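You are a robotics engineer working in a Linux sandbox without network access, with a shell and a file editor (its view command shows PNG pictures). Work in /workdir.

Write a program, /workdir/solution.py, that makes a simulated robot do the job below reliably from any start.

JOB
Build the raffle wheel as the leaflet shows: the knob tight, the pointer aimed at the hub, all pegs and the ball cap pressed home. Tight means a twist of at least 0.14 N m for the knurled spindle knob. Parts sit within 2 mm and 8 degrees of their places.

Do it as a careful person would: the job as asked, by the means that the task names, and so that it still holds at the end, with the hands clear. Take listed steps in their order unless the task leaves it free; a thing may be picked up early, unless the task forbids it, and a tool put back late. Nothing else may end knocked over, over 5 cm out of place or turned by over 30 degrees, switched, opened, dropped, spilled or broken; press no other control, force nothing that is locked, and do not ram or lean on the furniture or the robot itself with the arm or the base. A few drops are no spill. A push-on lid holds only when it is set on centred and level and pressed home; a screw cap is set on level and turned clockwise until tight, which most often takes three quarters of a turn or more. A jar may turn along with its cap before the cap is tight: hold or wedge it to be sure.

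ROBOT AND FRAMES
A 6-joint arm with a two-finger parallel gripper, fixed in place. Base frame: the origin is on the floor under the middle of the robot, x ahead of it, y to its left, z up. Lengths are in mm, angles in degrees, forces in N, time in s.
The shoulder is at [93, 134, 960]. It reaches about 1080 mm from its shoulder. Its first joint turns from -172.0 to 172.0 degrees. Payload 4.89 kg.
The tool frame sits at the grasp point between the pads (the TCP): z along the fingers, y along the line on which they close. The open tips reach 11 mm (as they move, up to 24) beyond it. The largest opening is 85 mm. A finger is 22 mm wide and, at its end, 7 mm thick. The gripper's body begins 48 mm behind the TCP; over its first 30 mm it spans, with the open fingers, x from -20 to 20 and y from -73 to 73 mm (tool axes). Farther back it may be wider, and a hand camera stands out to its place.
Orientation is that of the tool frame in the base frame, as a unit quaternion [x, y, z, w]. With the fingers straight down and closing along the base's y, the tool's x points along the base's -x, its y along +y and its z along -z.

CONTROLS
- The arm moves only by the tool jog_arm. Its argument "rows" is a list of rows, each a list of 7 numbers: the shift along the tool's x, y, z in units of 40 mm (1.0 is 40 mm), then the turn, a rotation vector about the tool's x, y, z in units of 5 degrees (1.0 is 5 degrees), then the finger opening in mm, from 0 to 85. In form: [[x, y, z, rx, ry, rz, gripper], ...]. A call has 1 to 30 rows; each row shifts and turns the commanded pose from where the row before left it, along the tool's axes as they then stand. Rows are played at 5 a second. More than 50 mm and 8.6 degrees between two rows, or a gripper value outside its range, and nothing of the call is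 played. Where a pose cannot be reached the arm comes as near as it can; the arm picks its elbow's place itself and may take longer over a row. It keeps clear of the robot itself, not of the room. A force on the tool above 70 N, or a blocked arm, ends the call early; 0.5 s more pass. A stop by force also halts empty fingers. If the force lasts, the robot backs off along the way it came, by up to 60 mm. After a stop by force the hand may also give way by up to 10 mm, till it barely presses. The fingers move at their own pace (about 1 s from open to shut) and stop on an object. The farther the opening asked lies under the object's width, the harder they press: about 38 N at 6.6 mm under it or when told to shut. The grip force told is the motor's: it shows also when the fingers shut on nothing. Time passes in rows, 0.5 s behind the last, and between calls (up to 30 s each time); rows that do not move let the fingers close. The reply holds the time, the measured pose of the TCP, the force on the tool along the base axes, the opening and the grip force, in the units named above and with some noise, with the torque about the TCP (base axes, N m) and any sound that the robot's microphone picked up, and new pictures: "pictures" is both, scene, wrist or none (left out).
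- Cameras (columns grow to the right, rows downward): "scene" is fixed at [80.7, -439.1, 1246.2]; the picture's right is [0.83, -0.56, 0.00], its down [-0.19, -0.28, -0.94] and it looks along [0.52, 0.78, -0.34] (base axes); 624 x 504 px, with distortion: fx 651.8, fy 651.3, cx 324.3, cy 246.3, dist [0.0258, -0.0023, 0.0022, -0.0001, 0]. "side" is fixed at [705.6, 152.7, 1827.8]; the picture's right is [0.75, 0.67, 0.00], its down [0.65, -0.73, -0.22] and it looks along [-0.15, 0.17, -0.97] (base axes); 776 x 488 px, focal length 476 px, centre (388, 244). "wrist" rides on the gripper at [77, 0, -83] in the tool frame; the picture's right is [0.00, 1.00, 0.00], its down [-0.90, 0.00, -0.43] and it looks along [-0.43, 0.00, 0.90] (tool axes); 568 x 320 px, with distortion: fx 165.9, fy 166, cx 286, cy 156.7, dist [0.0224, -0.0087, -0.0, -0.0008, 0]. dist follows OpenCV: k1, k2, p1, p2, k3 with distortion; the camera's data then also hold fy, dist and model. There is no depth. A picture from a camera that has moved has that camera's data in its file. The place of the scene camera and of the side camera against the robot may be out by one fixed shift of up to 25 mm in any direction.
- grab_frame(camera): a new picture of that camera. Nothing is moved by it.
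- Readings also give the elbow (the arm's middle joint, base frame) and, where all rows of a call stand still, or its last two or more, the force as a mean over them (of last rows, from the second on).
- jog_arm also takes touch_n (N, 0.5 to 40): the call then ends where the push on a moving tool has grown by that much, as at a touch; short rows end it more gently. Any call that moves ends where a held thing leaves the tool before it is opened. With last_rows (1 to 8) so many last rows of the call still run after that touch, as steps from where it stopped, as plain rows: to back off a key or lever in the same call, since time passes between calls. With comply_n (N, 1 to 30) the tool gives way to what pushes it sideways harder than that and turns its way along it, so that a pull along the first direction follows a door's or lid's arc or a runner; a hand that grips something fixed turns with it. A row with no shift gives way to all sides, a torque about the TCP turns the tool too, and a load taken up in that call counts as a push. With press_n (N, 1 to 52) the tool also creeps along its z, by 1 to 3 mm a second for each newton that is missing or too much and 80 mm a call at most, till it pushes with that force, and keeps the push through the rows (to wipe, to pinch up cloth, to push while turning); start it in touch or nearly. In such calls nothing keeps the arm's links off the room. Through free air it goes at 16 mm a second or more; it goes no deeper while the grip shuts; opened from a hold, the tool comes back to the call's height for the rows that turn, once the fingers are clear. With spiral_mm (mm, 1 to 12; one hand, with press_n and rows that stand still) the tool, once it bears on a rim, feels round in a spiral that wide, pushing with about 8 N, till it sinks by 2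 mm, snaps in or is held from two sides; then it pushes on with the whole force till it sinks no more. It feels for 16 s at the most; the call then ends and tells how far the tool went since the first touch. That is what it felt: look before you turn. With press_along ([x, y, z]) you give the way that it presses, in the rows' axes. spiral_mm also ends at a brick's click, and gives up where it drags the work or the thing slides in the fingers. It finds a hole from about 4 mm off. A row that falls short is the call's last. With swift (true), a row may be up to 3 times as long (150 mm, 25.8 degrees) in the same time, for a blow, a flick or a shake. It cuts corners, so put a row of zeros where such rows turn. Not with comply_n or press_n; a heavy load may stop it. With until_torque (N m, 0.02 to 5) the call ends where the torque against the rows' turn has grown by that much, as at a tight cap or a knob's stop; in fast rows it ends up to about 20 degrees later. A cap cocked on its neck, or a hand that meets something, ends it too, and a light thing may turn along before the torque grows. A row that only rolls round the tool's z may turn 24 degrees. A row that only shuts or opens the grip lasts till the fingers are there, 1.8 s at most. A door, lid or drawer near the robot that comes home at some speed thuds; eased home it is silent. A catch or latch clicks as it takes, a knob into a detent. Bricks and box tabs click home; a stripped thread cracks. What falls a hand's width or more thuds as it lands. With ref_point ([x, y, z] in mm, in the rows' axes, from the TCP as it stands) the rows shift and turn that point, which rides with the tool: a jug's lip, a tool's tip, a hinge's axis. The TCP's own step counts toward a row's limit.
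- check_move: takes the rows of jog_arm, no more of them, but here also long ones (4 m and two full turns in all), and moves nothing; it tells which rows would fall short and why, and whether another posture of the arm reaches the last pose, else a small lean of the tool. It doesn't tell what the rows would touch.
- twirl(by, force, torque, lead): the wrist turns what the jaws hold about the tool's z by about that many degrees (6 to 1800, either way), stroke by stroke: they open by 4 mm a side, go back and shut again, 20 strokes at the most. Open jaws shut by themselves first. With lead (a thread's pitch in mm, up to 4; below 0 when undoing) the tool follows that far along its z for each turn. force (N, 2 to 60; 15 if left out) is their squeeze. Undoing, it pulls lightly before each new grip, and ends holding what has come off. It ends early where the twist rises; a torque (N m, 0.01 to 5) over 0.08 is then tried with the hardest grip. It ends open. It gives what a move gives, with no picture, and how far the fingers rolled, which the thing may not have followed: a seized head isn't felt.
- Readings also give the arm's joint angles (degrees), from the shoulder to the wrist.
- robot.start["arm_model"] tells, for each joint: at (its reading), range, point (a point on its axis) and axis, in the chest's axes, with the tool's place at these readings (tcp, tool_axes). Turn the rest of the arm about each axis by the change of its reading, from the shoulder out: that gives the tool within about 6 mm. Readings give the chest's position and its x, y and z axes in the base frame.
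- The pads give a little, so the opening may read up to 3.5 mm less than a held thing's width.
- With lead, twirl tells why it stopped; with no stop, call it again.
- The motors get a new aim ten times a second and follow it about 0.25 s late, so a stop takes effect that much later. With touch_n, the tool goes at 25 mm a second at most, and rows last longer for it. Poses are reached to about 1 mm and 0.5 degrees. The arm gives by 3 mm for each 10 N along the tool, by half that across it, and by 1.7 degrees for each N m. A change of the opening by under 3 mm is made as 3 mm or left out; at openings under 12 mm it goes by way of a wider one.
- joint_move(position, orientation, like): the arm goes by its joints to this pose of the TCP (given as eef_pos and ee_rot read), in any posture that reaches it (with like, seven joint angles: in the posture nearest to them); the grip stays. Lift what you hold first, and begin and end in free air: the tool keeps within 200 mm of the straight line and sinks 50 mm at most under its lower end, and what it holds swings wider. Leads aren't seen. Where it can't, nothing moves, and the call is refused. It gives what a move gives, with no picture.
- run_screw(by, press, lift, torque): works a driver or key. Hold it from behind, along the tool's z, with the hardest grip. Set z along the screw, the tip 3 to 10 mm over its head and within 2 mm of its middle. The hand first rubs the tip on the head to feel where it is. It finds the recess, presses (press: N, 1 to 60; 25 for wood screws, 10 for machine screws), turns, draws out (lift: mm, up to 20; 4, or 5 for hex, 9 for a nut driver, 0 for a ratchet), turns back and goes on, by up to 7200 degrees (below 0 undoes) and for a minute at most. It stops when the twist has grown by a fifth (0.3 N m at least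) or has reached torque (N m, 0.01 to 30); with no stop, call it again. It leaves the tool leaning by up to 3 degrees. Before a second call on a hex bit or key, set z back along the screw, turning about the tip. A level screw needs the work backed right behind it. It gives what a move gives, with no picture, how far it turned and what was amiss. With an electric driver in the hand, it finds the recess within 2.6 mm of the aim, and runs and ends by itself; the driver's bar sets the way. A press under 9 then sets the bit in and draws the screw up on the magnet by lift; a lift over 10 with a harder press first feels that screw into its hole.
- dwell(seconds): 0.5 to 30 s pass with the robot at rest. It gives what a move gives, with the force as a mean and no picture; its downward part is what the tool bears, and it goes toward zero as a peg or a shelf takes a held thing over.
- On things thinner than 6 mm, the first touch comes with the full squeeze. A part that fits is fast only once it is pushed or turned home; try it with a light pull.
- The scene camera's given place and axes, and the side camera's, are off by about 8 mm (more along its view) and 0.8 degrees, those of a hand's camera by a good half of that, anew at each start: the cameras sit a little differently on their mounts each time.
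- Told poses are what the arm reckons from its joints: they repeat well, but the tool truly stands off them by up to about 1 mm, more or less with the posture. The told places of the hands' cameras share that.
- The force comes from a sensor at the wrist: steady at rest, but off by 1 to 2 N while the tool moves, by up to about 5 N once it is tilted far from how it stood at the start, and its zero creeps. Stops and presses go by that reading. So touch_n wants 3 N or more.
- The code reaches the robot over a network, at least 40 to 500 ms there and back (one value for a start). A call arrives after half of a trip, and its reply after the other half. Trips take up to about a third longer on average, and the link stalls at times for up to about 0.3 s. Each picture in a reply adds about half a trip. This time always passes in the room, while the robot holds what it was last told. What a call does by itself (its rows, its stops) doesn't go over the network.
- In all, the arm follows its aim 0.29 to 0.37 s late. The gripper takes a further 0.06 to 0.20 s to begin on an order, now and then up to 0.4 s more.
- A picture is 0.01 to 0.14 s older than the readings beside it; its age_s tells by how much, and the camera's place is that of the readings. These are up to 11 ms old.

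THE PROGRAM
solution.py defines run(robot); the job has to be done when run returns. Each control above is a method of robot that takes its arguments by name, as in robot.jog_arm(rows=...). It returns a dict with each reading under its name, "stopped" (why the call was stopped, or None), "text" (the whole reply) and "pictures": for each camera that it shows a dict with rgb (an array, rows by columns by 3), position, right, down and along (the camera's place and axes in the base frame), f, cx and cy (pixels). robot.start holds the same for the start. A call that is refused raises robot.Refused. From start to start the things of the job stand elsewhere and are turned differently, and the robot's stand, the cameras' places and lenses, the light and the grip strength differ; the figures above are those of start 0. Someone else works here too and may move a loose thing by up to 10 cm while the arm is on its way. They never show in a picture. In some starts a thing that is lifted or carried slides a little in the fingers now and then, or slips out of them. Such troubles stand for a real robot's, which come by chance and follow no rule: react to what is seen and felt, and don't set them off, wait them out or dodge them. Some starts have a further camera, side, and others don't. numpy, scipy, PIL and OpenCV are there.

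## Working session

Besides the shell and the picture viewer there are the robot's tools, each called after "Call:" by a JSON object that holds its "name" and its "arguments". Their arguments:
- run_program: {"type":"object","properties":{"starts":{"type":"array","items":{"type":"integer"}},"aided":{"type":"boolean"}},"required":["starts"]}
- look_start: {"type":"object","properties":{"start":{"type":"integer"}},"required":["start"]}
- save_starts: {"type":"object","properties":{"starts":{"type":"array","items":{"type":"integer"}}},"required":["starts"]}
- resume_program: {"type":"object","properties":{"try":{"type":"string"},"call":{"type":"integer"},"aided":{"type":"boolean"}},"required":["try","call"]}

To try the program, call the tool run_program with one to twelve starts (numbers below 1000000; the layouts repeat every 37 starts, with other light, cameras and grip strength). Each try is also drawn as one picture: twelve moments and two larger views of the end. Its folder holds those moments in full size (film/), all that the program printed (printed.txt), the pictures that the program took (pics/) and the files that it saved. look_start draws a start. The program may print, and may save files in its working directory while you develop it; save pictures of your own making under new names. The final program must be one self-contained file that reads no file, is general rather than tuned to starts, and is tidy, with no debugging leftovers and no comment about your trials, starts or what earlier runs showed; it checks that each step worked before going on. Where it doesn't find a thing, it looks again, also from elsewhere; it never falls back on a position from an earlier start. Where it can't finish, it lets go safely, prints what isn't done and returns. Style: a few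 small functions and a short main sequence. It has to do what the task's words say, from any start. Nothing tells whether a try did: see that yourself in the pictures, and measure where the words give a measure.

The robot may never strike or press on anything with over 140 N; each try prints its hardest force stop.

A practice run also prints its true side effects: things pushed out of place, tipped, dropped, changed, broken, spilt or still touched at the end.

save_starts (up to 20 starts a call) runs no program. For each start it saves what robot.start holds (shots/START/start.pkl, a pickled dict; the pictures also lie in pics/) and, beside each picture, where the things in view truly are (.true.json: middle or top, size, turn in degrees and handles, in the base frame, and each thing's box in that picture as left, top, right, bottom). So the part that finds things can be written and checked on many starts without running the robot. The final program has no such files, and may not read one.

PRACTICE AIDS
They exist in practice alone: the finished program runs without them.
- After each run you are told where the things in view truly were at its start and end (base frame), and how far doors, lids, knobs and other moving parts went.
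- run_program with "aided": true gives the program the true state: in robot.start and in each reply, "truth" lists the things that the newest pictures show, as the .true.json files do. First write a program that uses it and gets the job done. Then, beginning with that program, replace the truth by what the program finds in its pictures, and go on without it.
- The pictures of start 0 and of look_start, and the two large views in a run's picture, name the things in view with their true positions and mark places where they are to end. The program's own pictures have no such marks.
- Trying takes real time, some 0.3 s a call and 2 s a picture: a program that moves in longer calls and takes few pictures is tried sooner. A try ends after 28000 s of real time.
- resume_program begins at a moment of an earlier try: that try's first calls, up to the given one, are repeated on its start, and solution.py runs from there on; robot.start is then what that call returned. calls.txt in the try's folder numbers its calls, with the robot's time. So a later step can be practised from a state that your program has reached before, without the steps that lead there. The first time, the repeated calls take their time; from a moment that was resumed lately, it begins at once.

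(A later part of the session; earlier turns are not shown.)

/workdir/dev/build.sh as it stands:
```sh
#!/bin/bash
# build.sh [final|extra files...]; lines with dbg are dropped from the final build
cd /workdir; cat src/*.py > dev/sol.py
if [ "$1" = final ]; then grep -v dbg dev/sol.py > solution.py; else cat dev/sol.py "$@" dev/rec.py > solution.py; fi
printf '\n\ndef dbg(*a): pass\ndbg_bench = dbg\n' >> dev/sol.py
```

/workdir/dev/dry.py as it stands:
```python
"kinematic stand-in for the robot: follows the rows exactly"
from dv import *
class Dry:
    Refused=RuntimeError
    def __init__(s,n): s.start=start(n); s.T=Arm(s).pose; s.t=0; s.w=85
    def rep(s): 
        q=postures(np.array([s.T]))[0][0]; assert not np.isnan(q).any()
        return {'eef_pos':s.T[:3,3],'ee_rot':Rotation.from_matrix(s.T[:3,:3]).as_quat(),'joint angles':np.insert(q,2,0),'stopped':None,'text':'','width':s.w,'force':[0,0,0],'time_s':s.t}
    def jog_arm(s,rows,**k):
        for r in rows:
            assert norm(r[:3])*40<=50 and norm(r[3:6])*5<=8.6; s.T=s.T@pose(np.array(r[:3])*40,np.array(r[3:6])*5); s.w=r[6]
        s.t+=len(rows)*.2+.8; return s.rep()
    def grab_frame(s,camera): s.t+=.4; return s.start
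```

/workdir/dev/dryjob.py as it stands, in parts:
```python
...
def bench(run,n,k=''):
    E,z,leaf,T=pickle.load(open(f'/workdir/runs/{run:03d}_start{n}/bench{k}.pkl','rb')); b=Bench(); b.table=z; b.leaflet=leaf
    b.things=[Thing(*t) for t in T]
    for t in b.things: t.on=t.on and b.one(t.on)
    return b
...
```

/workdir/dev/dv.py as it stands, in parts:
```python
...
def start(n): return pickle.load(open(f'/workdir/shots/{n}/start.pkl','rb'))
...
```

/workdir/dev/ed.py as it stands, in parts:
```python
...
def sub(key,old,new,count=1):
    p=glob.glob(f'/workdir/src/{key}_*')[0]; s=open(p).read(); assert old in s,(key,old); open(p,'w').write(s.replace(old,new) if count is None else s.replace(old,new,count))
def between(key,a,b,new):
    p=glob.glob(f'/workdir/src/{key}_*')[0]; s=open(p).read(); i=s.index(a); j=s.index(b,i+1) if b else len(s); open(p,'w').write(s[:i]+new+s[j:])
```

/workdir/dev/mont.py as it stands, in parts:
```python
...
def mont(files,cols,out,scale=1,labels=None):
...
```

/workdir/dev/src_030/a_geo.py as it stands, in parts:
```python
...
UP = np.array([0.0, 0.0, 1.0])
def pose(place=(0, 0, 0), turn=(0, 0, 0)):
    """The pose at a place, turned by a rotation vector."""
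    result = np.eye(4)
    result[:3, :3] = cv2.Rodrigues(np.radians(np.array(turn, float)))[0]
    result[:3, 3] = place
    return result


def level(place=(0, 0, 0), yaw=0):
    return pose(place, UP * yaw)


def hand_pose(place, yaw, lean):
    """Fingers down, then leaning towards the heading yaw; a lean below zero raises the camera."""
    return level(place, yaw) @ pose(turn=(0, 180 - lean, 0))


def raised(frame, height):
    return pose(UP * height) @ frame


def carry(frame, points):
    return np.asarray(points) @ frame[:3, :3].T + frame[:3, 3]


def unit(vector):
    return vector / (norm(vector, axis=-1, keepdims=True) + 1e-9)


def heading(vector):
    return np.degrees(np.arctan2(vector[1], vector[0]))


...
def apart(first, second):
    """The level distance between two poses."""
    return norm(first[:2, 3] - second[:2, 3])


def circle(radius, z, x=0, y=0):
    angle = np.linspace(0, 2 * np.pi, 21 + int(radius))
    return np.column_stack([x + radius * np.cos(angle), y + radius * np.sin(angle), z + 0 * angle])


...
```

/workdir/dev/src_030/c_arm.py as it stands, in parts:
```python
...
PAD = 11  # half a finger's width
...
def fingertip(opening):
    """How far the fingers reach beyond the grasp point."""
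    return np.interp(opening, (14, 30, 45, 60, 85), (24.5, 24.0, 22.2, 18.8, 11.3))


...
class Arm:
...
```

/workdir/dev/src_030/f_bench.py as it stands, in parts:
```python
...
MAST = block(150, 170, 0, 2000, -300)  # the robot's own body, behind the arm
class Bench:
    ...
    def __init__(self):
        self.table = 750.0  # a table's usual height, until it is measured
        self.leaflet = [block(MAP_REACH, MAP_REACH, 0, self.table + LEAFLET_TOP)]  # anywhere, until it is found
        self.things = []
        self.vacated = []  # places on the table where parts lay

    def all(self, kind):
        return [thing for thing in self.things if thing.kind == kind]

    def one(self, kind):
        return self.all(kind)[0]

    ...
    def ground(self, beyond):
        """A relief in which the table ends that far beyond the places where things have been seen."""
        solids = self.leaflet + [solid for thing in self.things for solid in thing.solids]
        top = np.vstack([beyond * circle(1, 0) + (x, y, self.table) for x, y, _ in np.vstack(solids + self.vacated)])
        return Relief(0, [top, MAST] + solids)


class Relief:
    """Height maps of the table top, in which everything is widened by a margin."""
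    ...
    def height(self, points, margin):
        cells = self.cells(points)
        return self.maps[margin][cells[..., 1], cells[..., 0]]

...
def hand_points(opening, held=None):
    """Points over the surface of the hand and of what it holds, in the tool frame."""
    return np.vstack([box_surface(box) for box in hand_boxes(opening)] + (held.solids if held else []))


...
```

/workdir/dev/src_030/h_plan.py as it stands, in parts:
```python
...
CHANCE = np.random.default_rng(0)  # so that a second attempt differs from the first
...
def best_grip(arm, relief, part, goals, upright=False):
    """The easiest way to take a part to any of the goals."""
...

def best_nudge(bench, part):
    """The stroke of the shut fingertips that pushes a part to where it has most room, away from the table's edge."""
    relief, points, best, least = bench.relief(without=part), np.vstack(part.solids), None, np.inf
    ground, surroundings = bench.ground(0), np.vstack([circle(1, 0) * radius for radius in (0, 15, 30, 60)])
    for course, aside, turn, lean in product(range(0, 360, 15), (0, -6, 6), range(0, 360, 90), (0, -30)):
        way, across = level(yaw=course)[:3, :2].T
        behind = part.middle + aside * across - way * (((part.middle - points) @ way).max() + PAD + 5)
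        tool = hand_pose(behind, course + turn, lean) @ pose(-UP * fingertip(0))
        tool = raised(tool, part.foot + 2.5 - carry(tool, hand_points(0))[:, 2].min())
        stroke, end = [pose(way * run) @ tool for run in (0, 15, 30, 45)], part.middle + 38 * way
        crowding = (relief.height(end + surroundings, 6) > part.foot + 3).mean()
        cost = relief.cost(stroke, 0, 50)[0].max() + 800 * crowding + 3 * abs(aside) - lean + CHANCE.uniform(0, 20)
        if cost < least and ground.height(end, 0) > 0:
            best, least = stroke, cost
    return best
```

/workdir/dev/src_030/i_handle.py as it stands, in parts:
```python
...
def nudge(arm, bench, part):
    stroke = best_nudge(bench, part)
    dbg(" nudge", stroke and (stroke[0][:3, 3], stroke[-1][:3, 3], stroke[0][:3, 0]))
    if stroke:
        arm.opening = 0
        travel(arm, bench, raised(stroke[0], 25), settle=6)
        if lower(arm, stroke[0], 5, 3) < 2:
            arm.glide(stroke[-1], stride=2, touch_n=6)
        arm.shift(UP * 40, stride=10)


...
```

```bash
cd /workdir && cat src/d_view.py src/e_spot.py; cat dev/dryjob.py; cat dev/ed.py
```

```text
# ---------------------------------------------------------------- pictures

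EDGE_COLOURS = np.array([[0.25, 0.25, 0.25], [1, -1, 0], [0.5, 0.5, -1]], np.float32)  # hue counts more than shade
NEAR, FAR = (3, 2, 1.5, 1), (7, 4, 2.5, 1.5, 1)  # within how many pixels the rounds of a fit look for edges
FIXED = 0.01
RESTING = (20, 20, FIXED, FIXED, FIXED, 20)  # how far a fit may shift a thing along x, y and z, and turn it about them
ROCKING = (20, 20, 0.5, 0.3, 0.3, 20)
SLIDING = (2, 2, FIXED, FIXED, FIXED, FIXED)


class View:
    """One picture with its camera; in the hand camera's, the fingers are masked."""

    def __init__(self, picture, arm=None):
        self.rgb = picture["rgb"].astype(np.float32)
        fx, fy = picture["f"], picture.get("fy", picture["f"])
        self.lens = np.array([[fx, 0, picture["cx"]], [0, fy, picture["cy"]], [0, 0, 1]])
        self.dist = np.array(picture.get("dist", np.zeros(5)), float)
        axes = Rotation.from_matrix(np.column_stack([picture[axis] for axis in ("right", "down", "along")]))
        self.pose = pose(picture["position"], axes.as_rotvec(degrees=True))
        self.clear = np.pad(np.ones(np.subtract(self.rgb.shape[:2], 8), np.float32), 4)
        if arm:
            self.joints, self.told = arm.joints, arm.told @ arm.mount
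            self.correct(arm.errors)
            for box in hand_boxes(arm.reply["width"])[:-3] + [((-23, 23), (-40, 40), (-60, -48))]:
                self.hide(carry(arm.pose, list(product(*box))))

    def correct(self, errors):
        self.pose = trued(self.joints, errors) @ self.told @ pose(errors[:3], errors[3:6])
        return self

    def hide(self, solid):
        hull = cv2.convexHull(self.project(solid).round().astype(np.int32))
        cv2.polylines(cv2.fillConvexPoly(self.clear, hull, 0), [hull], True, 0, 3)

    def project(self, points):
        local = (points - self.pose[:3, 3]) @ self.pose[:3, :3]
        x, y = (local[..., i] / np.maximum(local[..., 2], 1) for i in (0, 1))
        k1, k2, p1, p2, k3 = self.dist
        r2 = np.minimum(x * x + y * y, 4.5)
        gain = 1 + r2 * (k1 + r2 * (k2 + r2 * k3)) + 2 * np.clip(p1 * y + p2 * x, -0.1, 0.1)
        return np.stack([x * gain + p2 * r2, y * gain + p1 * r2], -1) * self.lens.diagonal()[:2] + self.lens[:2, 2]

    def rays(self, pixels):
        flat = cv2.undistortPoints(np.array(pixels, float).reshape(-1, 1, 2), self.lens, self.dist)[:, 0]
        return unit(np.column_stack([flat, np.ones(len(flat))]) @ self.pose[:3, :3].T)

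    def from_above(self, grid):
        """The colours at a grid of points, and where they are in view."""
        pixels = self.project(grid)
        return sample(self.rgb, pixels), sample(self.clear, pixels) > 0.9


def sample(image, pixels):
    where = np.array(pixels, np.float32, ndmin=3).clip(-9, 9999)
    return cv2.remap(image, where, None, cv2.INTER_CUBIC).reshape(pixels.shape[:-1] + image.shape[2:])


def level_grid(middle, reach, cell):
    steps = np.arange(-reach, reach + cell / 2, cell)
    return np.stack(np.meshgrid(steps, steps, [0.0]), -1)[:, :, 0] + middle


def outline(view, thing):
    """Points on a thing's silhouette and marks that it does not hide itself, with their normals in the picture."""
    solids = thing.solids
    rims = [solid[cv2.convexHull(view.project(solid).astype(np.float32), returnPoints=False)[:, 0]] for solid in solids]
    lines = [np.vstack([rim, rim[:1]]) for rim in rims]
    facing = unit(view.pose[:3, 3] - thing.pose[:3, 3]) @ thing.pose[:3, 2]
    if abs(facing) > 0.1:
        lines += [carry(thing.pose, mark) for mark in (MARKS if facing > 0 else UNDERSIDES).get(thing.kind, ())]
    points, normals, owners = [], [], []
    for owner, line in enumerate(lines):
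        pixels = view.project(line)
        legs = np.diff(pixels, axis=0)
        run = np.r_[0, np.cumsum(norm(np.diff(pixels.clip(-100, 700), axis=0), axis=1) + 1e-6)]
        count = int(np.clip(run[-1] / 1.5, 6, 400 if thing.kind == "base" else 150))
        leg, part = np.divmod(np.interp((np.arange(count) + 0.5) * run[-1] / count, run, np.arange(len(run))), 1)
        leg = leg.astype(int)
        points.append(line[leg] + part[:, None] * (line[leg + 1] - line[leg]))
        normals.append(unit(legs[leg, ::-1] * (1, -1)))
        owners.append(np.full(count, owner))
    points, normals, owners = np.vstack(points), np.vstack(normals), np.concatenate(owners)
    pixels, shown = view.project(points), np.ones(len(points), bool)
    in_front = (owners >= len(solids)) & (facing < 0 or thing.kind in PINS.values())
    for owner, line in enumerate(lines[:len(solids)]):
        corners = view.project(line)
        outward = unit(np.diff(corners, axis=0)[:, ::-1] * (1, -1))
        covered = (pixels @ outward.T - (corners[1:] * outward).sum(1)).max(1) < 0.3
        if owner or thing.kind not in MARKS:  # what rises from a marked first piece shows against it
            shown &= ~covered | (owners == owner) | in_front
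    return points[shown], normals[shown]


def find_edges(view, pixels, normals, reach, flatten):
    """How far along each normal the strongest colour edge lies, and whether there is one."""
    along = np.arange(-reach - 0.75, reach + 0.8, 0.25)
    colours = sample(view.rgb, pixels[:, None] + normals[:, None] * along[:, None])
    colours = colours @ EDGE_COLOURS.T * (150 / (np.abs(colours).mean(2, keepdims=True) + 8)) ** flatten
    slope, along = norm(colours[:, 4:] - colours[:, :-4], axis=2), along[3:-3]
    before, here, after = slope[:, :-2], slope[:, 1:-1], slope[:, 2:]
    peaks = here * (here >= before) * (here > after) * (1 - 0.4 * (along / reach) ** 2)
    best = np.arange(len(peaks)), peaks.argmax(1)
    fine = 0.125 * (before - after)[best] / np.minimum((before - 2 * here + after)[best], -1e-6)
    return along[best[1]] + fine.clip(-0.2, 0.2), peaks[best] > 5


def match(view, thing, reach):
    """Outline points with an edge near them, their normals, those edges' pixels, and the count of points in view."""
    points, normals = outline(view, thing)
    pixels = view.project(points)
    seen = sample(view.clear, pixels) > 0.9
    offset, found = find_edges(view, pixels, normals, reach, 0.75 if thing.kind == "peg" else 0.3)
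    use = seen & found
    return points[use], normals[use], (pixels + normals * offset[:, None])[use], seen


def misfit(view, matched, motion=np.eye(4)):
    points, normals, edges, _ = matched
    return ((view.project(carry(motion, points)) - edges) * normals).sum(1)


def about(middle, change):
    """The motion by a shift and a turn (six numbers) about a point."""
    return pose(middle + change[:3], change[3:]) @ pose(-middle)


def ranked(things):
    return sorted(things, key=lambda thing: -thing.score)


def surest(things):
    return max(things, key=lambda thing: thing.score, default=None)


def fit(views, thing, reaches=NEAR, freedom=RESTING):
    """The thing moved onto the edges in the pictures; its score is the share of its outline that lies on them."""
    thing, total = replace(thing), np.zeros(6)
    stiffness = np.diag(1 / np.square(freedom))
    for reach in reaches:
        matches = [(view, match(view, thing, reach)) for view in views]
        middle, change = thing.solids[-1].mean(0), np.zeros(6)
        gaps = [np.concatenate([misfit(*pair, about(middle, probe)) for pair in matches])
                for probe in np.eye(7, 6) * 0.1]
        slopes = (np.array(gaps[:6]) - gaps[6]) / 0.1
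        for scale in (reach, reach / 2, reach / 4):
            weighted = slopes / (1 + ((gaps[6] + change @ slopes) / scale) ** 2)
            change = -np.linalg.solve(weighted @ slopes.T + stiffness, weighted @ gaps[6] + stiffness @ total)
        thing.pose, total = about(middle, change) @ thing.pose, total + change
    matches = [(view, match(view, thing, 2.2)) for view in views]
    seen = np.concatenate([matched[3] for _, matched in matches])
    on_edge = sum(np.clip(1.5 - 1.25 * np.abs(misfit(*pair)), 0, 1).sum() for pair in matches)
    return replace(thing, score=on_edge / max(seen.sum(), min(0.7 * len(seen) / len(views), 60)))


# ---------------------------------------------------------------- finding things

TINTS = {  # weights of log(red / green), log(green / blue) and log(green) that set each kind off against the table
    "wheel": (1, 0, 0), "base": (0.5, -0.5, -0.3), "rack": (0, 1, -0.3),
    "collar": (-0.5, 1, 0), "knob": (-0.5, 1, 0), "pointer": (-0.5, 1, 0),
    "washer": (-0.3, -0.5, 0), "pillar": (-1, 0, 0), "cap": (0.5, 0, 0), "peg": (-1.5, -1.5, 0),
}
LARGE = ("base", "wheel", "rack")
LEAFLET_TOP = 270


def shades(rgb):
    return np.log(np.maximum(rgb, 0) + 8) @ np.float32([[1, 0, 0], [-1, 1, 1], [0, -1, 0]])


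def stencils(thing, cell):
    """Masks from above, about the thing's middle, of where its tint should be and where not."""
    middle, border = thing.middle, 4
    size = int(np.abs(np.vstack(thing.solids) - middle)[:, :2].max() / cell) + border + 2
    inside = np.zeros((2 * size + 1, 2 * size + 1), np.float32)
    for solid in thing.solids:
        cv2.fillConvexPoly(inside, cv2.convexHull(((solid - middle)[:, :2] / cell + size).round().astype(np.int32)), 1)
    ring = cv2.dilate(inside, cv2.getStructuringElement(cv2.MORPH_ELLIPSE, (2 * border + 1,) * 2)) - inside
    local = np.moveaxis(carry(inv(thing.pose), level_grid(middle, size * cell, cell)), 2, 0)
    if thing.kind == "wheel":  # red sectors against green ones
        wave = np.cos(np.radians(3 * heading(local)))
        return inside * (wave > 0.8), inside * (wave < -0.8)
    bare = norm(local[:2], axis=0) > 115 if thing.kind == "base" else 1  # the wheel may be on it
    return cv2.erode(inside, None) * bare, ring


def tint_map(views, kind, grid):
    """The tint that most pictures agree on at each point of a grid, and where enough of them show it."""
    tints = np.sort([np.where(seen, shades(rgb) @ np.float32(TINTS[kind]), np.inf)
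                     for rgb, seen in (view.from_above(grid) for view in views)], axis=0)
    count = np.isfinite(tints).sum(0)
    seen = count >= (2 if len(views) > 3 else 1)
    return np.where(seen, np.take_along_axis(tints, (count[None] - 1) // 2, 0)[0], 0), seen


def spot(views, rests, ground, around, reach, most):
    """For each patch of a kind's tint near a point, a few guesses at how the thing rests there."""
    kind, foot = rests[0].kind, rests[0].foot
    cell = 5 if kind in LARGE else 2
    grid = level_grid((*around[:2], min(rests[0].middle[2], foot + 14)), reach, cell)
    tint, seen = tint_map(views, kind, grid)
    tint = cv2.medianBlur(tint, 5) if kind in LARGE else tint
    free = np.abs(ground.height(grid, 0) - foot) < 3
    seen &= free | (kind not in LARGE)
    layers, contrasts = np.dstack([seen, seen * tint, seen * tint ** 2]), []
    for rest in rests:
        sums = [cv2.filter2D(layers, -1, mask / mask.sum(), borderType=0) for mask in stencils(rest, cell)]
        share, mean, power = np.moveaxis(sums, 3, 0)
        mean, power = mean / np.maximum(share, 0.05), power / np.maximum(share, 0.05)
        contrasts.append((mean[0] - mean[1]) / np.sqrt(np.abs(power - mean ** 2).sum(0) + 0.02) * share.min(0))
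    contrasts = np.array(contrasts) * free * (norm(grid - SHOULDER, axis=2) < 1130)
    groups = np.array_split(range(len(rests)), min(len(rests), 3))
    for _ in range(most):
        best = contrasts.max(0)
        if best.max() < (1 if kind in ("base", "wheel") else 0.6):
            return
        near = norm(grid - grid[best == best.max()][0], axis=2) < 4 * cell ** 2
        guesses = []
        for group in groups:
            local = contrasts[:, near][group]
            which, where = np.unravel_index(local.argmax(), local.shape)
            guesses.append(rests[group[which]].over(grid[near][where]))
        contrasts[:, near] = 0
        yield guesses


def stands_out(views, thing):
    """By how much the thing has more of its tint than what lies round it."""
    body, gains = max(thing.solids, key=lambda solid: np.ptp(solid, axis=0).prod()), []
    for view in views:
        rim = cv2.convexHull(view.project(body).astype(np.float32))[:, 0]
        inner, outer = (rim.mean(0) + share * (rim - rim.mean(0)) for share in (0.7, 1.4))
        if sample(view.clear, inner).mean() > 0.8:
            gains.append(np.median(shades(sample(view.rgb, inner)), 0) - np.median(shades(sample(view.rgb, outer)), 0))
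    return np.median(gains, 0) @ TINTS[thing.kind] if gains else 0


def ways_to_lie(kind, height, tilt=0):
    period, step = {"wheel": (120, 15), "base": (360, 8), "rack": (180, 10)}.get(kind, (SYMMETRY.get(kind, 1), 15))
    return [at_rest(kind, UP * height, yaw, tilt) for yaw in range(0, 360 if tilt % 180 else period, step)]


def nearest_views(views, point):
    def distance(view):
        hidden = 1 - sample(view.clear, view.project(point + circle(15, 0))).mean()
        return norm(view.pose[:3, 3] - point) + 1000 * hidden

    return sorted(views, key=distance)[:5]


def find(views, rests, ground, around, reach, most, spread=0):
    """Things that lie near a point in one of the given ways; the fits also start that spread off each patch."""
    found, shifts = [], level_grid((0, 0, 0), spread, spread or 1).reshape(-1, 3)
    for guesses in spot(views, rests, ground, around, reach, most):
        near = nearest_views(views, guesses[0].middle)
        starts = [replace(guess, pose=pose(shift) @ guess.pose) for guess in guesses for shift in shifts]
        thing = surest(fit(near, start, (5, *NEAR)) for start in starts)
        if thing.kind in LARGE or stands_out(near, thing) > 0.1:
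            found.append(thing)
    return found


def comb(views, rests, ground, around):
    """The best fits from starts all over a top whose colours may hide a part's tint."""
    places, rough = level_grid(around, 200, 12).reshape(-1, 3), []
    for place in places[np.abs(ground.height(places, 0) - rests[0].foot) < 3]:
        near = nearest_views(views, place)[:3]
        rough += [fit(near, rest.over(place), (5, 3)) for rest in rests[::3]]
    return [fit(nearest_views(views, thing.middle), thing) for thing in ranked(rough)[:30]]


def features(view):
    grey = cv2.normalize(np.log(view.rgb.mean(2) + 8), None, 0, 255, cv2.NORM_MINMAX).astype(np.uint8)
    keys, looks = cv2.SIFT_create(contrastThreshold=0.02).detectAndCompute(grey, view.clear.astype(np.uint8))
    return view.pose[:3, 3], view.rays([key.pt for key in keys] + [(0, 0)]), looks


def point_cloud(views):
    """The places of features that show in two pictures."""
    points, marked = [np.zeros(3)], [found for found in map(features, views) if len(found[1]) > 5]
    for (eye, rays, looks), (other_eye, other_rays, other_looks) in combinations(marked, 2):
        for best, second in cv2.BFMatcher().knnMatch(looks, other_looks, 2):
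            if best.distance < 0.85 * second.distance and norm(other_eye - eye) > 50:
                pair = np.column_stack([rays[best.queryIdx], -other_rays[best.trainIdx]])
                depths = np.linalg.lstsq(pair, other_eye - eye, rcond=None)[0]
                if norm(eye + pair @ depths - other_eye) < 5 and depths.min() > 60:
                    points.append(eye + depths[0] * pair[:, 0])
    return np.array(points)


def find_leaflet(views, table):
    """The leaflet on its stand as a flight of steps; it is the slanting plane with the most features."""
    slant, width, planes = np.tan(np.radians(30)), 435, []
    points = point_cloud(views) - UP * table
    points = points[(points[:, 2] > 30) & (points[:, 2] < LEAFLET_TOP)]
    for yaw in range(360):
        x, y, z = carry(level(yaw=-yaw), points).T
        counts, bounds = np.histogram(x - slant * z, np.arange(300, 1400, 4))
        foot = bounds[np.convolve(counts, np.ones(3), "same").argmax()] + 2
        planes.append((y[np.abs(x - slant * z - foot) < 6], foot, yaw))
    across, foot, yaw = max(planes, key=lambda plane: len(plane[0]))
    if len(across) < 40:
        raise Setback("the leaflet was not found")
    left, right = np.percentile(across, (2, 98))
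    frame = level(UP * table, yaw) @ pose((foot, (left + right) / 2, 0))
    half = width - min(right - left, width) / 2
    return [carry(frame, block(100 - slant * z / 2, half, 0, z + 10, 100 + slant * z / 2))
            for z in range(0, LEAFLET_TOP, 10)]


"plans the whole job on recorded benches, with vision and contact stubbed"
import sys,time; sys.path.insert(0,'/workdir/dev')
from dry import *
def stub():
    def look(arm):
        p=dict(arm.robot.start['pictures']['wrist']); M=arm.pose@inv(Arm(arm.robot).pose)
        for k in ('right','down','along'): p[k]=M[:3,:3]@p[k]
        p['position']=carry(M,p['position']); arm.robot.t+=.4; return View(p,arm)
    Arm.look=look; sol.refresh=lambda *a:None; sol.holding=lambda arm:arm.held is not None; sol.tighten=sol.confirm=lambda *a:None
    sol.fit=lambda views,thing,*a,**k:thing
    sol.press_home=lambda *a:None; sol.sinks_in=sol.slides_on=lambda arm,tool,kind:arm.follow([tool],2.5); sol.find_pin=lambda *a:None
    pu=sol.pick_up
    def pick(arm,bench,part,grip):
        t=part.pose@grip.grip; log.append(f"{part.kind[:3]}{'L' if part.lying else ''}{-np.degrees(np.arcsin(t[2,0])):.0f}"); pu(arm,bench,part,grip)
    sol.pick_up=pick
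    sol.dbg=lambda *a: log.append(f"{'S' if a[0]==' stopover' else ''}({a[-1]:.0f})") if a[0]==' stopover' or a[0] in GRIPS else None
log=[]
def job(n,b):
    r=Dry(n%37); arm=Arm(r); log.clear(); t0=time.time()
    try:
        for _ in range(40):
            if b.steps_left(): advance(arm,b,b.steps_left()[0])
    except Setback as e: log.append(f'SETBACK {e}')
    print(n,f't={r.t:.0f} cpu={time.time()-t0:.0f}',' '.join(log).replace(') ',')'),flush=True)
def bench(run,n,k=''):
    E,z,leaf,T=pickle.load(open(f'/workdir/runs/{run:03d}_start{n}/bench{k}.pkl','rb')); b=Bench(); b.table=z; b.leaflet=leaf
    b.things=[Thing(*t) for t in T]
    for t in b.things: t.on=t.on and b.one(t.on)
    return b
if __name__=='__main__':
    stub()
    if len(sys.argv)==1:
        for n,b in pickle.load(open('/tmp/b.pkl','rb')).items(): job(n,b)
    for a in sys.argv[1:]:
        for d in sorted(glob.glob(f'/workdir/runs/{a}/bench.pkl')):
            run,n=d.split('/')[-2].split('_start'); job(int(n),bench(int(run),int(n)))
import glob
def sub(key,old,new,count=1):
    p=glob.glob(f'/workdir/src/{key}_*')[0]; s=open(p).read(); assert old in s,(key,old); open(p,'w').write(s.replace(old,new) if count is None else s.replace(old,new,count))
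def between(key,a,b,new):
    p=glob.glob(f'/workdir/src/{key}_*')[0]; s=open(p).read(); i=s.index(a); j=s.index(b,i+1) if b else len(s); open(p,'w').write(s[:i]+new+s[j:])
```

```bash
cd /workdir && cat dev/map.py; ls runs/030_start259; grep -n "nudge\|SETBACK" runs/030_start259/dbg.txt | cut -c1-220; cat runs/030_start259/printed.txt
```

```text
"map.py run:start[:k] ... : plan view of recorded benches round the lying pegs"
import sys; sys.path.insert(0,'/workdir/dev')
from dryjob import *
def draw(b,k=1.6,size=560):
    P=[p for p in b.all('peg') if p.lying] or b.all('rack'); c=np.mean([p.middle for p in P]+[b.one('rack').middle],0); im=np.full((size,size,3),255,np.uint8)
    px=lambda p:np.round(((p-c)[...,:2]*(1,-1))*k+size/2).astype(np.int32)
    for s in b.leaflet[:1]: cv2.polylines(im,[cv2.convexHull(px(s))],True,(0,160,0))
    for t in b.things:
        for s in t.solids: cv2.polylines(im,[cv2.convexHull(px(s))],True,(0,0,200) if t.lying else (0,0,0))
        if t.kind!='peg': cv2.putText(im,t.kind,tuple(px(t.middle).tolist()),0,.4,(200,0,0))
    cv2.line(im,(size//2,size//2),tuple(px(c+40*unit(SHOULDER-c)).tolist()),(0,200,200),2)
    return im
if __name__=='__main__':
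    mont([draw(bench(*[int(x) for x in a.split(':')])) for a in sys.argv[1:]],3,'/tmp/a.png',1)
bench.pkl
bench1.pkl
bench2.pkl
bench3.pkl
bench4.pkl
bench5.pkl
calls.txt
dbg.txt
film
film.png
pics
printed.txt
rec.pkl
solution.py
state.pkl
504:[755 1395]  nudge (array([629.41, 509.98, 778.11]), array([629.41, 554.98, 778.11]), array([-1.,  0., -0.]))
505:[759 1414] SETBACK there was no room to grip the peg
522:[811 1514]  nudge (array([628.44, 518.83, 780.33]), array([628.44, 563.83, 780.33]), array([ 0.87, -0.  ,  0.5 ]))
523:[816 1540] SETBACK there was no room to grip the peg
538:[856 1601]  nudge (array([628.06, 522.46, 780.33]), array([628.06, 567.46, 780.33]), array([ 0.87, -0.  ,  0.5 ]))
539:[861 1642] SETBACK there was no room to grip the peg
554:[901 1701]  nudge (array([627.96, 522.11, 780.33]), array([627.96, 567.11, 780.33]), array([ 0.87, -0.  ,  0.5 ]))
555:[906 1741] SETBACK there was no room to grip the peg
570:[946 1803]  nudge (array([628.13, 521.76, 780.33]), array([628.13, 566.76, 780.33]), array([ 0.87, -0.  ,  0.5 ]))
571:[951 1845] SETBACK there was no room to grip the peg
587:[997 1930]  nudge (array([628.74, 520.94, 780.33]), array([628.74, 565.94, 780.33]), array([ 0.87, -0.  ,  0.5 ]))
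588:[1001 1950] SETBACK there was no room to grip the peg
Setback: there was no room to grip the peg
Setback: there was no room to grip the peg
Setback: there was no room to grip the peg
Setback: there was no room to grip the peg
Setback: there was no room to grip the peg
Setback: there was no room to grip the peg
Not done: peg, pillar, pointer, cap
cpu 285
```

```bash
cd /workdir && python dev/map.py 30:259 30:259:1 30:259:3 && echo ok
```

```text
ok
```

View /tmp/a.png

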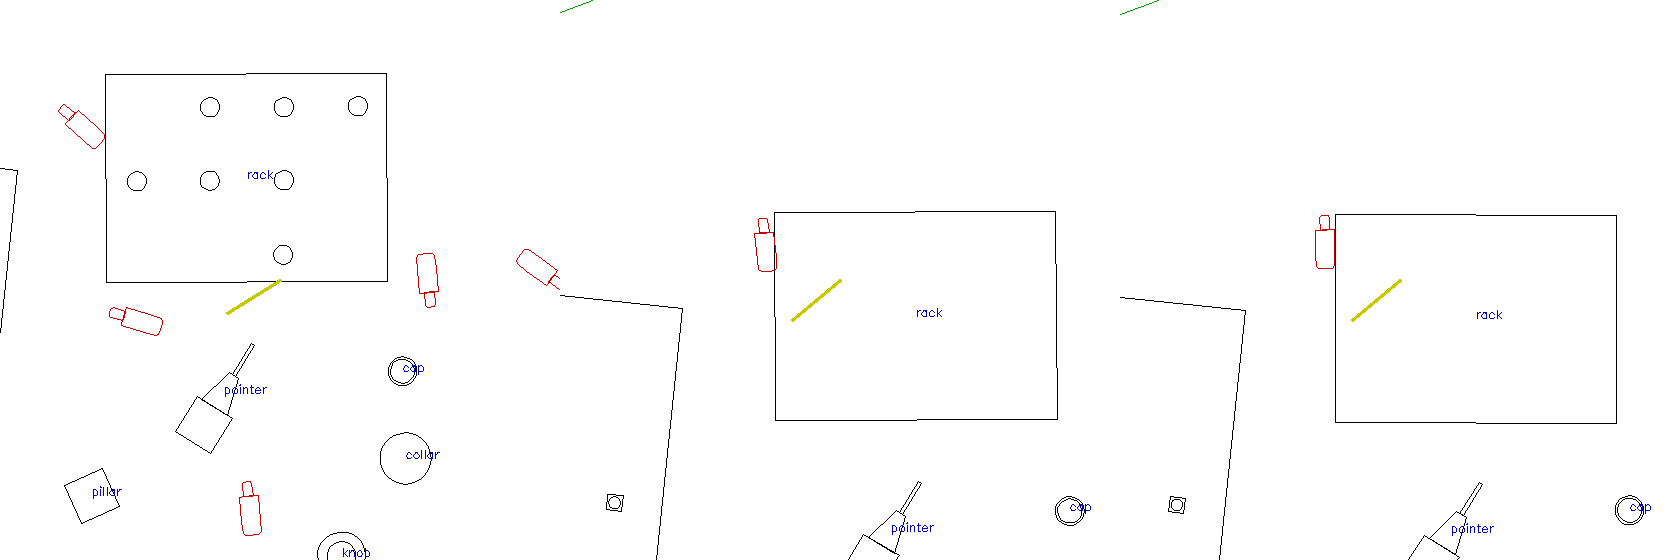

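```bash
cd /workdir && cat > /tmp/e.py <<'EOF'
import sys; sys.path.insert(0,'/workdir/dev')
from ed import *
between('h','def best_nudge(',None,'''def strokes(part):
    """Strokes of the shut fingertips against a part, each with where it takes the part and with a penalty."""
    points, axis = np.vstack(part.solids), part.pose[:3, 2] * part.lying
    runs = [(course, 45) for course in range(0, 360, 15)] + [(0, 100), (180, 100)]
    for (course, run), aside, turn, lean in product(runs, (0, -5, 5, -9, 9), range(0, 360, 90), (0, -30)):
        way, across = level(yaw=heading(axis) + course)[:3, :2].T
        behind = part.middle + aside * across - way * (((part.middle - points) @ way).max() + PAD + 5)
        tool = hand_pose(behind, heading(way) + turn, lean) @ pose((PAD / 2 * bool(lean), 0, -fingertip(0)))
        tool = raised(tool, part.foot + 2.5 - carry(tool, hand_points(0))[:, 2].min())
        end = part.middle + (run - 7) * unit(way - 0.8 * axis * (axis @ way))  # it rolls more easily than it slides
        yield [pose(way * done) @ tool for done in np.linspace(0, run, run // 11)], end, run + 3 * abs(aside) - 6 * lean


def best_nudge(bench, part):
    """The stroke that pushes a part to where it has most room, away from the table's edge and unlike earlier ones."""
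    def cost(stroke, end, penalty):
        crowding = (relief.height(end + surroundings, 6) > part.foot + 3).mean()
        repeats = sum(apart(stroke[0], earlier) < 12 for earlier in bench.nudges)
        return relief.cost(stroke, 0, 50)[0].max() + 800 * crowding + 150 * repeats + penalty + CHANCE.uniform(0, 20)

    relief, ground = bench.relief(without=part), bench.ground(0)
    surroundings = np.vstack([circle(1, 0) * radius for radius in (0, 15, 30, 60)])
    choices = [(cost(stroke, end, penalty), stroke) for stroke, end, penalty in strokes(part) if ground.height(end, 0)]
    return min([(np.inf, None)] + choices, key=lambda choice: choice[0])[1]


''')
sub('i','''    if stroke:
        arm.opening = 0
''','''    if stroke:
        arm.opening = 0
        bench.nudges.append(stroke[0])
''')
sub('f','''        self.vacated = []  # places on the table where parts lay
''','''        self.vacated = []  # places on the table where parts lay
        self.nudges = []  # tool poses from which parts were pushed
''')
EOF
python /tmp/e.py && dev/build.sh && cat > dev/nudges.py <<'EOF'
"nudges.py run:start[:k] ... : draws the nudge for each lying peg that cannot be gripped"
import sys,time; sys.path.insert(0,'/workdir/dev')
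from dryjob import *
def draw(b,p,k=2.6,size=560):
    c=p.middle; im=np.full((size,size,3),255,np.uint8)
    px=lambda p:np.round(((p-c)[...,:2]*(1,-1))*k+size/2).astype(np.int32)
    for s in b.leaflet[:1]: cv2.polylines(im,[cv2.convexHull(px(s))],True,(0,160,0))
    for t in b.things:
        for s in t.solids: cv2.polylines(im,[cv2.convexHull(px(s))],True,(0,0,200) if t.lying else (0,0,0))
    for i,col in enumerate([(255,0,0),(0,160,0),(200,0,200)]):
        t0=time.time(); s=best_nudge(b,p)
        if not s: print('none'); break
        b.nudges.append(s[0]); H=hand_points(0); H=H[H[:,2]>fingertip(0)-4]
        cv2.polylines(im,[cv2.convexHull(px(carry(s[0],H)))],True,col); a,e=(carry(x,UP*fingertip(0)) for x in (s[0],s[-1]))
        cv2.arrowedLine(im,tuple(px(a).tolist()),tuple(px(e).tolist()),col,2 if i==0 else 1); print(i,round(time.time()-t0,1),s[0][2,0].round(2),end=' | ')
    print(); return im
ims=[]
for a in sys.argv[1:]:
    b=bench(*[int(x) for x in a.split(':')]); R=b.one('rack')
    b.things=[t for t in b.things if not(t.kind=='peg' and t.on is R)]
    for p in b.all('peg'):
        if p.lying and min(best_grip(Arm(Dry(0)),b.relief(without=p),p,p.pose[None]).cost,1e9)>=1e9: ims.append(draw(b,p))
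mont(ims,3,'/tmp/a.png',1)
EOF
python dev/nudges.py 30:259 30:259:1 30:259:3 24:229 24:230 24:252 30:254
```

```text
0 1.3 -0.0 | 1 1.3 -0.0 | 2 1.3 -0.0 | 
0 1.3 -0.0 | 1 1.3 0.5 | 2 1.3 -0.0 | 
0 1.3 -0.0 | 1 1.4 -0.0 | 2 1.3 -0.0 | 
0 1.4 -0.0 | 1 1.4 -0.0 | 2 1.4 -0.0 | 
0 1.4 0.5 | 1 1.5 0.5 | 2 1.5 0.5 | 
0 1.4 -0.0 | 1 1.3 -0.0 | 2 1.3 -0.0 | 
```

View /tmp/a.png

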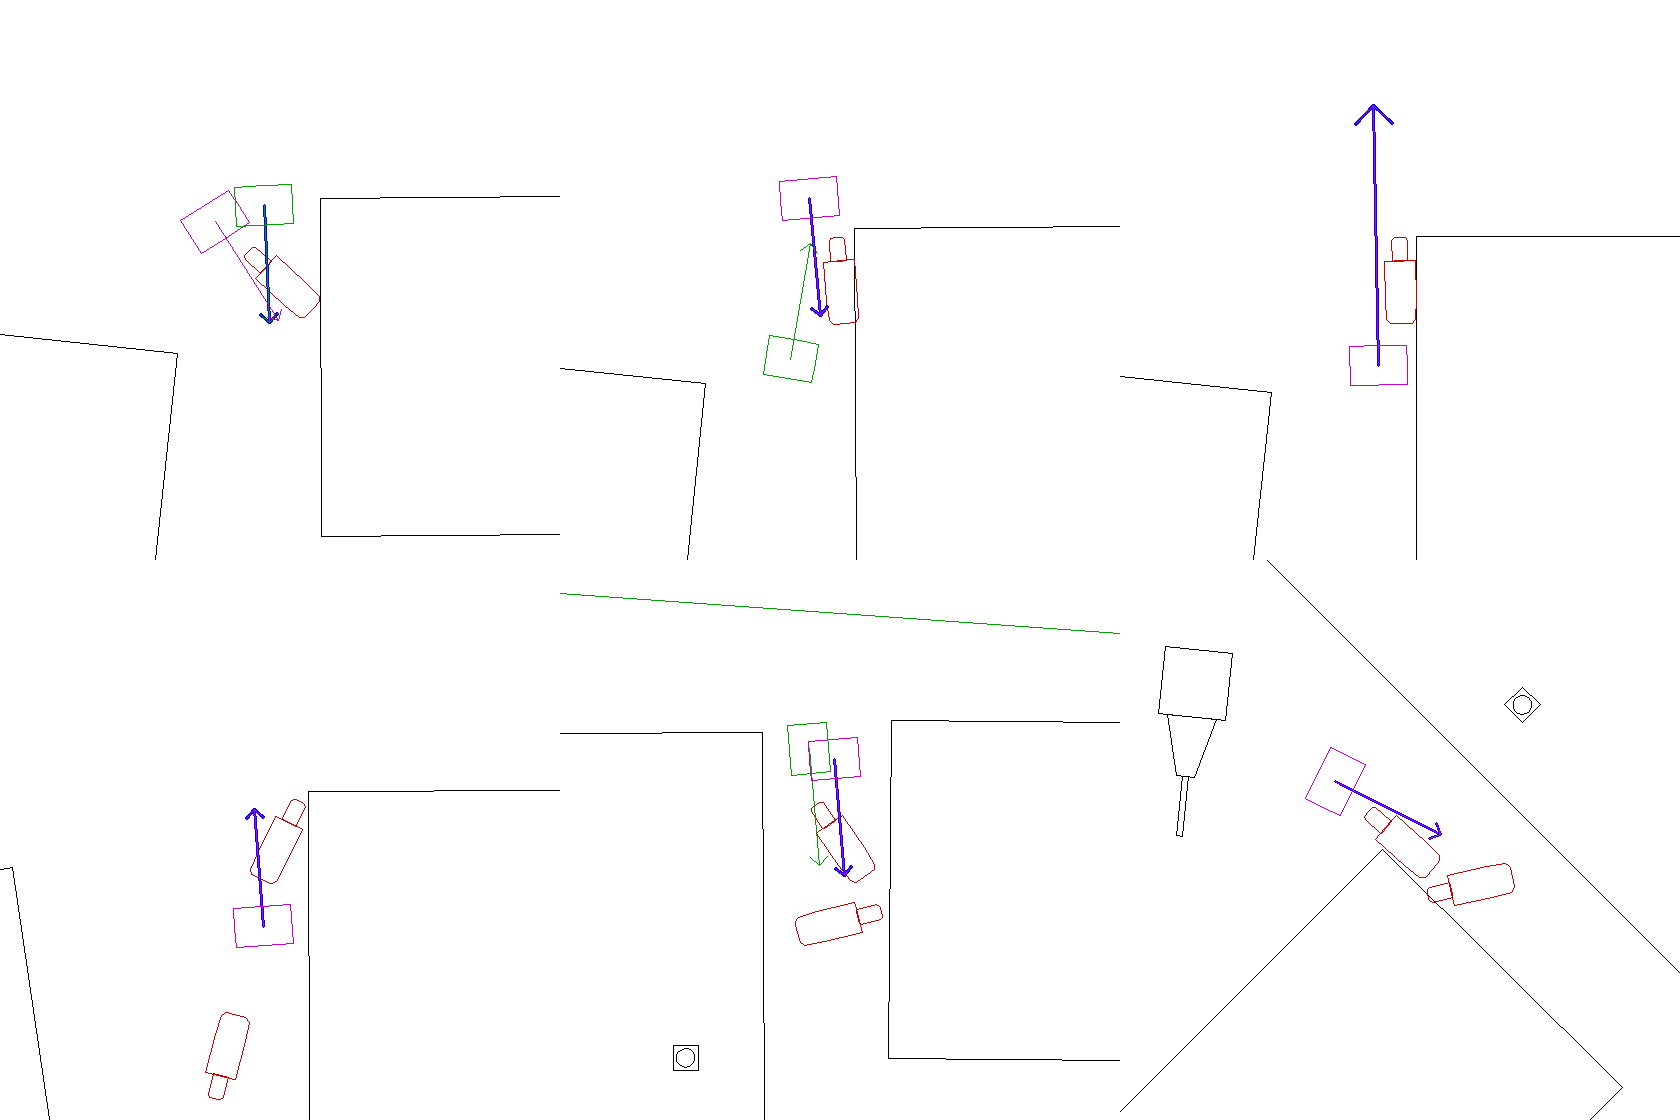

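```bash
cd /workdir && cat > /tmp/e.py <<'EOF'
import sys; sys.path.insert(0,'/workdir/dev')
from ed import *
sub('h',"[(0, 100), (180, 100)]","[(course, 100) for course in (-5, 0, 5, 175, 180, 185)]")
sub('h',"150 * repeats","250 * repeats")
sub('f','''        solids = self.leaflet + [solid for thing in self.things for solid in thing.solids]
        top = np.vstack([beyond * circle(1, 0) + (x, y, self.table) for x, y, _ in np.vstack(solids + self.vacated)])
        return Relief(0, [top, MAST] + solids)
''','''        solids = [solid for thing in self.things for solid in thing.solids]
        places = np.vstack(solids + self.vacated + sorted(self.leaflet[0][:4], key=norm)[:2])
        top = np.vstack([beyond * circle(1, 0) + (x, y, self.table) for x, y, _ in places])
        return Relief(0, [top, MAST] + self.leaflet + solids)
''')
EOF
python /tmp/e.py && dev/build.sh && python dev/nudges.py 30:259 30:259:1 30:259:2 30:259:3 30:259:4 30:259:5; grep -n "base \[" runs/030_start253/dbg.txt | head -20; cat runs/030_start253/printed.txt
```

```text
0 1.6 -0.0 | 1 1.6 -0.0 | 2 1.6 -0.0 | 
0 1.4 -0.0 | 1 1.4 -0.0 | 2 1.4 0.5 | 
0 1.4 -0.0 | 1 1.4 -0.0 | 2 1.4 -0.0 | 
0 1.4 -0.0 | 1 1.4 -0.0 | 2 1.3 -0.0 | 
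0 1.3 -0.0 | 1 1.4 -0.0 | 2 1.4 -0.0 | 
0 1.4 -0.0 | 1 1.4 -0.0 | 2 1.4 -0.0 | 
1:[2 5] base [0.44]
2:[4 8] base []
3:[6 12] base []
4:[8 17] base []
5:[10 22] base []
6:[12 28] base []
7:[14 35] base []
8:[16 43] base []
9:[18 50] base []
11:[22 59] base [0.48]
13:[38 74] base [0.34 0.37]
17:[71 124] base [0.83]
18:[77 136] base [0.53 0.53]
466:[709 1112] base [0.77]
467:[715 1122] base [0.64]
Setback: the base was not found
Setback: the pillar is not where it was
The raffle wheel is built.
cpu 102
```

View /tmp/a.png

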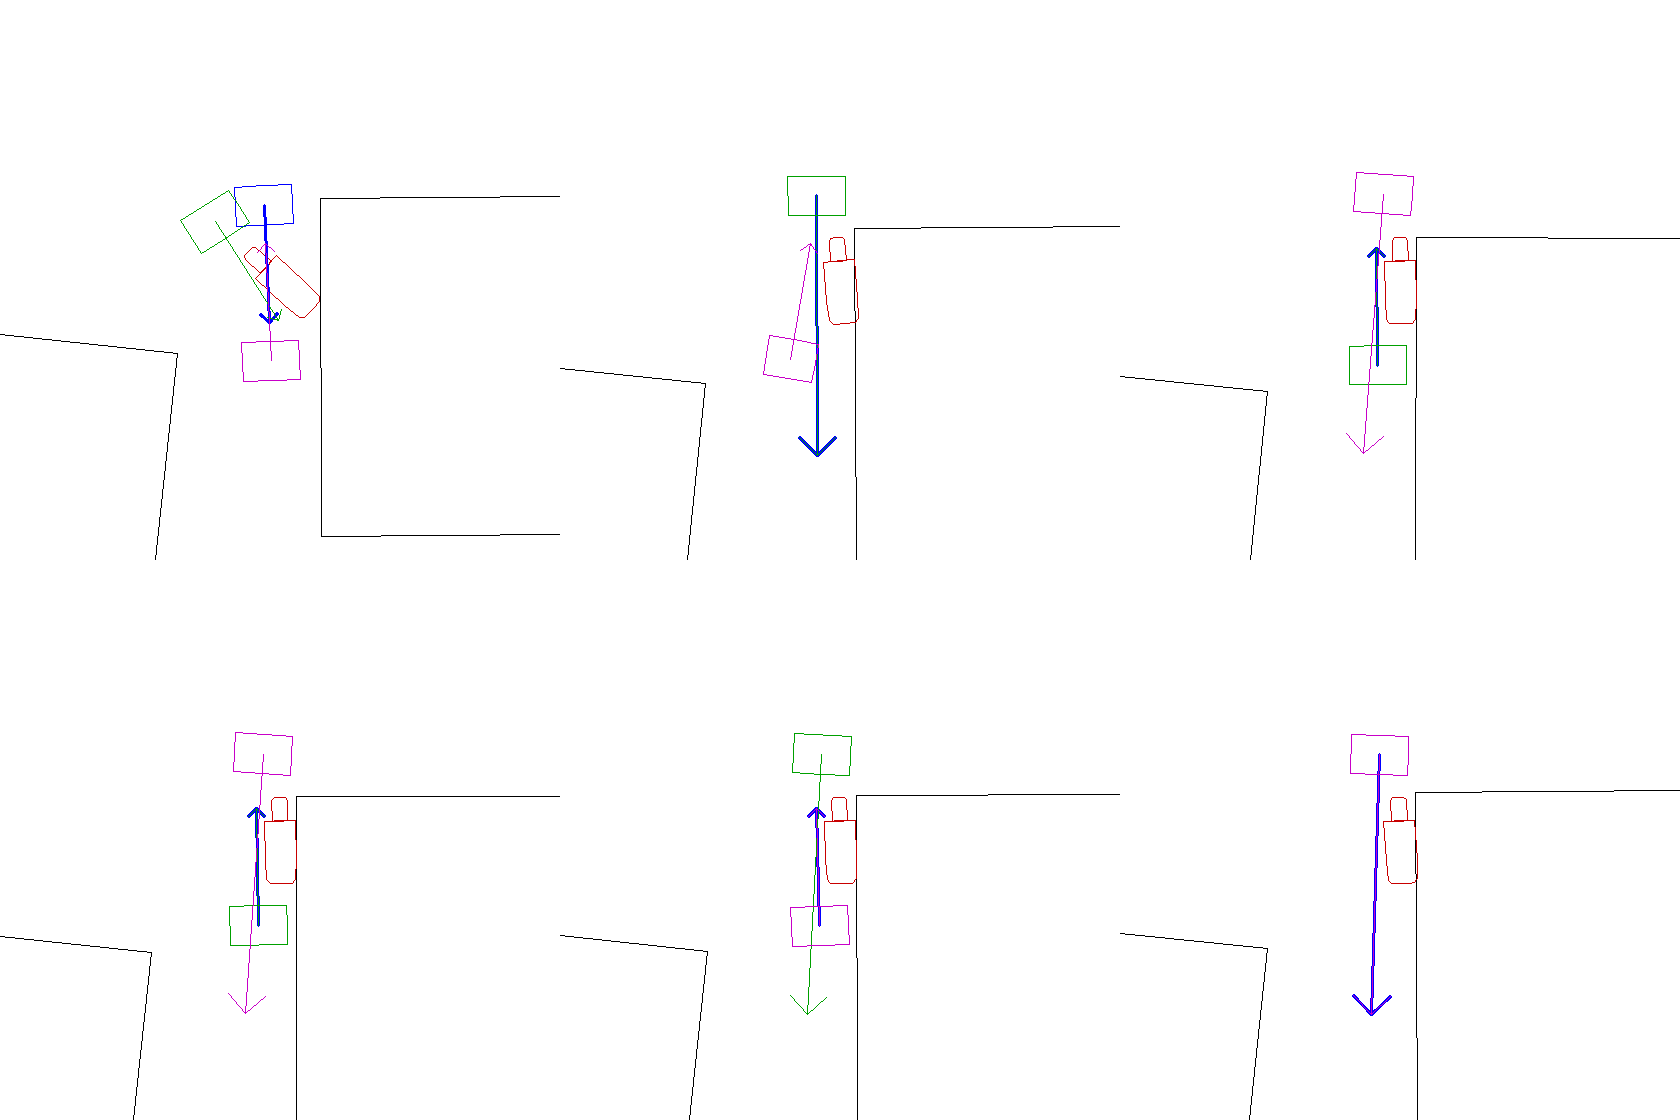

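```bash
cd /workdir && for d in runs/0{18,20,21,23,24,30}_start*; do [ -f $d/dbg.txt ] && echo -n "$(basename $d | sed 's/_start/:/') " && awk '/fingers/{exit} /base \[/{ $1="";$2="";$3=""; printf "%s",$0}' $d/dbg.txt | tr -s ' ' && echo -n " ; "; done | fold -w 200
```

```text
018:118  [0.95] ; 018:119  [0.46] ; 018:120  [0.49] ; 018:121  [0.5] ; 018:122  [0.68] ; 018:123  [0.56] ; 018:124  [0.53] ; 018:125  [0.97] ; 018:140  [0.84] ; 018:141  [0.68] ; 018:143  [0.86] ; 018
:146  [0.52] ; 020:119  [0.5] ; 020:122  [0.71] ; 020:124  [0.56] ; 020:140  [0.89] ; 020:146  [0.55] ; 020:151  [0.56] ; 020:155  [0.63] ; 020:158  [0.89] ; 020:162  [0.45] [0.71] ; 020:177  [0.92] ;
 020:178  [0.87] ; 020:180  [0.78] ; 021:124  [0.56] ; 021:146  [0.53] ; 021:185  [0.94] ; 021:186  [0.91] ; 021:187  [0.55] ; 021:189  [0.95] ; 021:190  [0.92] ; 021:191  [0.76] ; 021:200  [0.98] ; 0
21:201  [0.96] ; 021:214  [0.55] ; 021:217  [0.57] ; 023:202  [0.97] ; 023:203  [0.78] ; 023:204  [0.73] ; 023:205  [0.58] ; 023:206  [0.93] ; 023:207  [0.94] ; 023:208  [0.61] ; 023:209  [0.97] ; 023
:210  [0.97] ; 023:211  [0.79] ; 023:212  [0.52] ; 023:213  [0.64] ; 024:202  [0.98] ; 024:203  [0.82] ; 024:208  [0.61] ; 024:225  [0.62] ; 024:229  [0.67] ; 024:230  [0.49] ; 024:231  [] [] [0.56] ;
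 024:232  [0.55] ; 024:233  [0.95] ; 024:234  [0.8] ; 024:236  [0.87] ; 024:252  [0.67] ; 030:119  [0.5] ; 030:122  [0.7] ; 030:140  [0.87] ; 030:146  [0.52] ; 030:251  [0.59] ; 030:253  [0.44] [] [] 
[] [] [] [] [] [] [0.48] ; 030:254  [0.59] ; 030:255  [0.59] ; 030:256  [0.88] ; 030:257  [0.51] ; 030:258  [0.87] ; 030:259  [0.84] ; 
```

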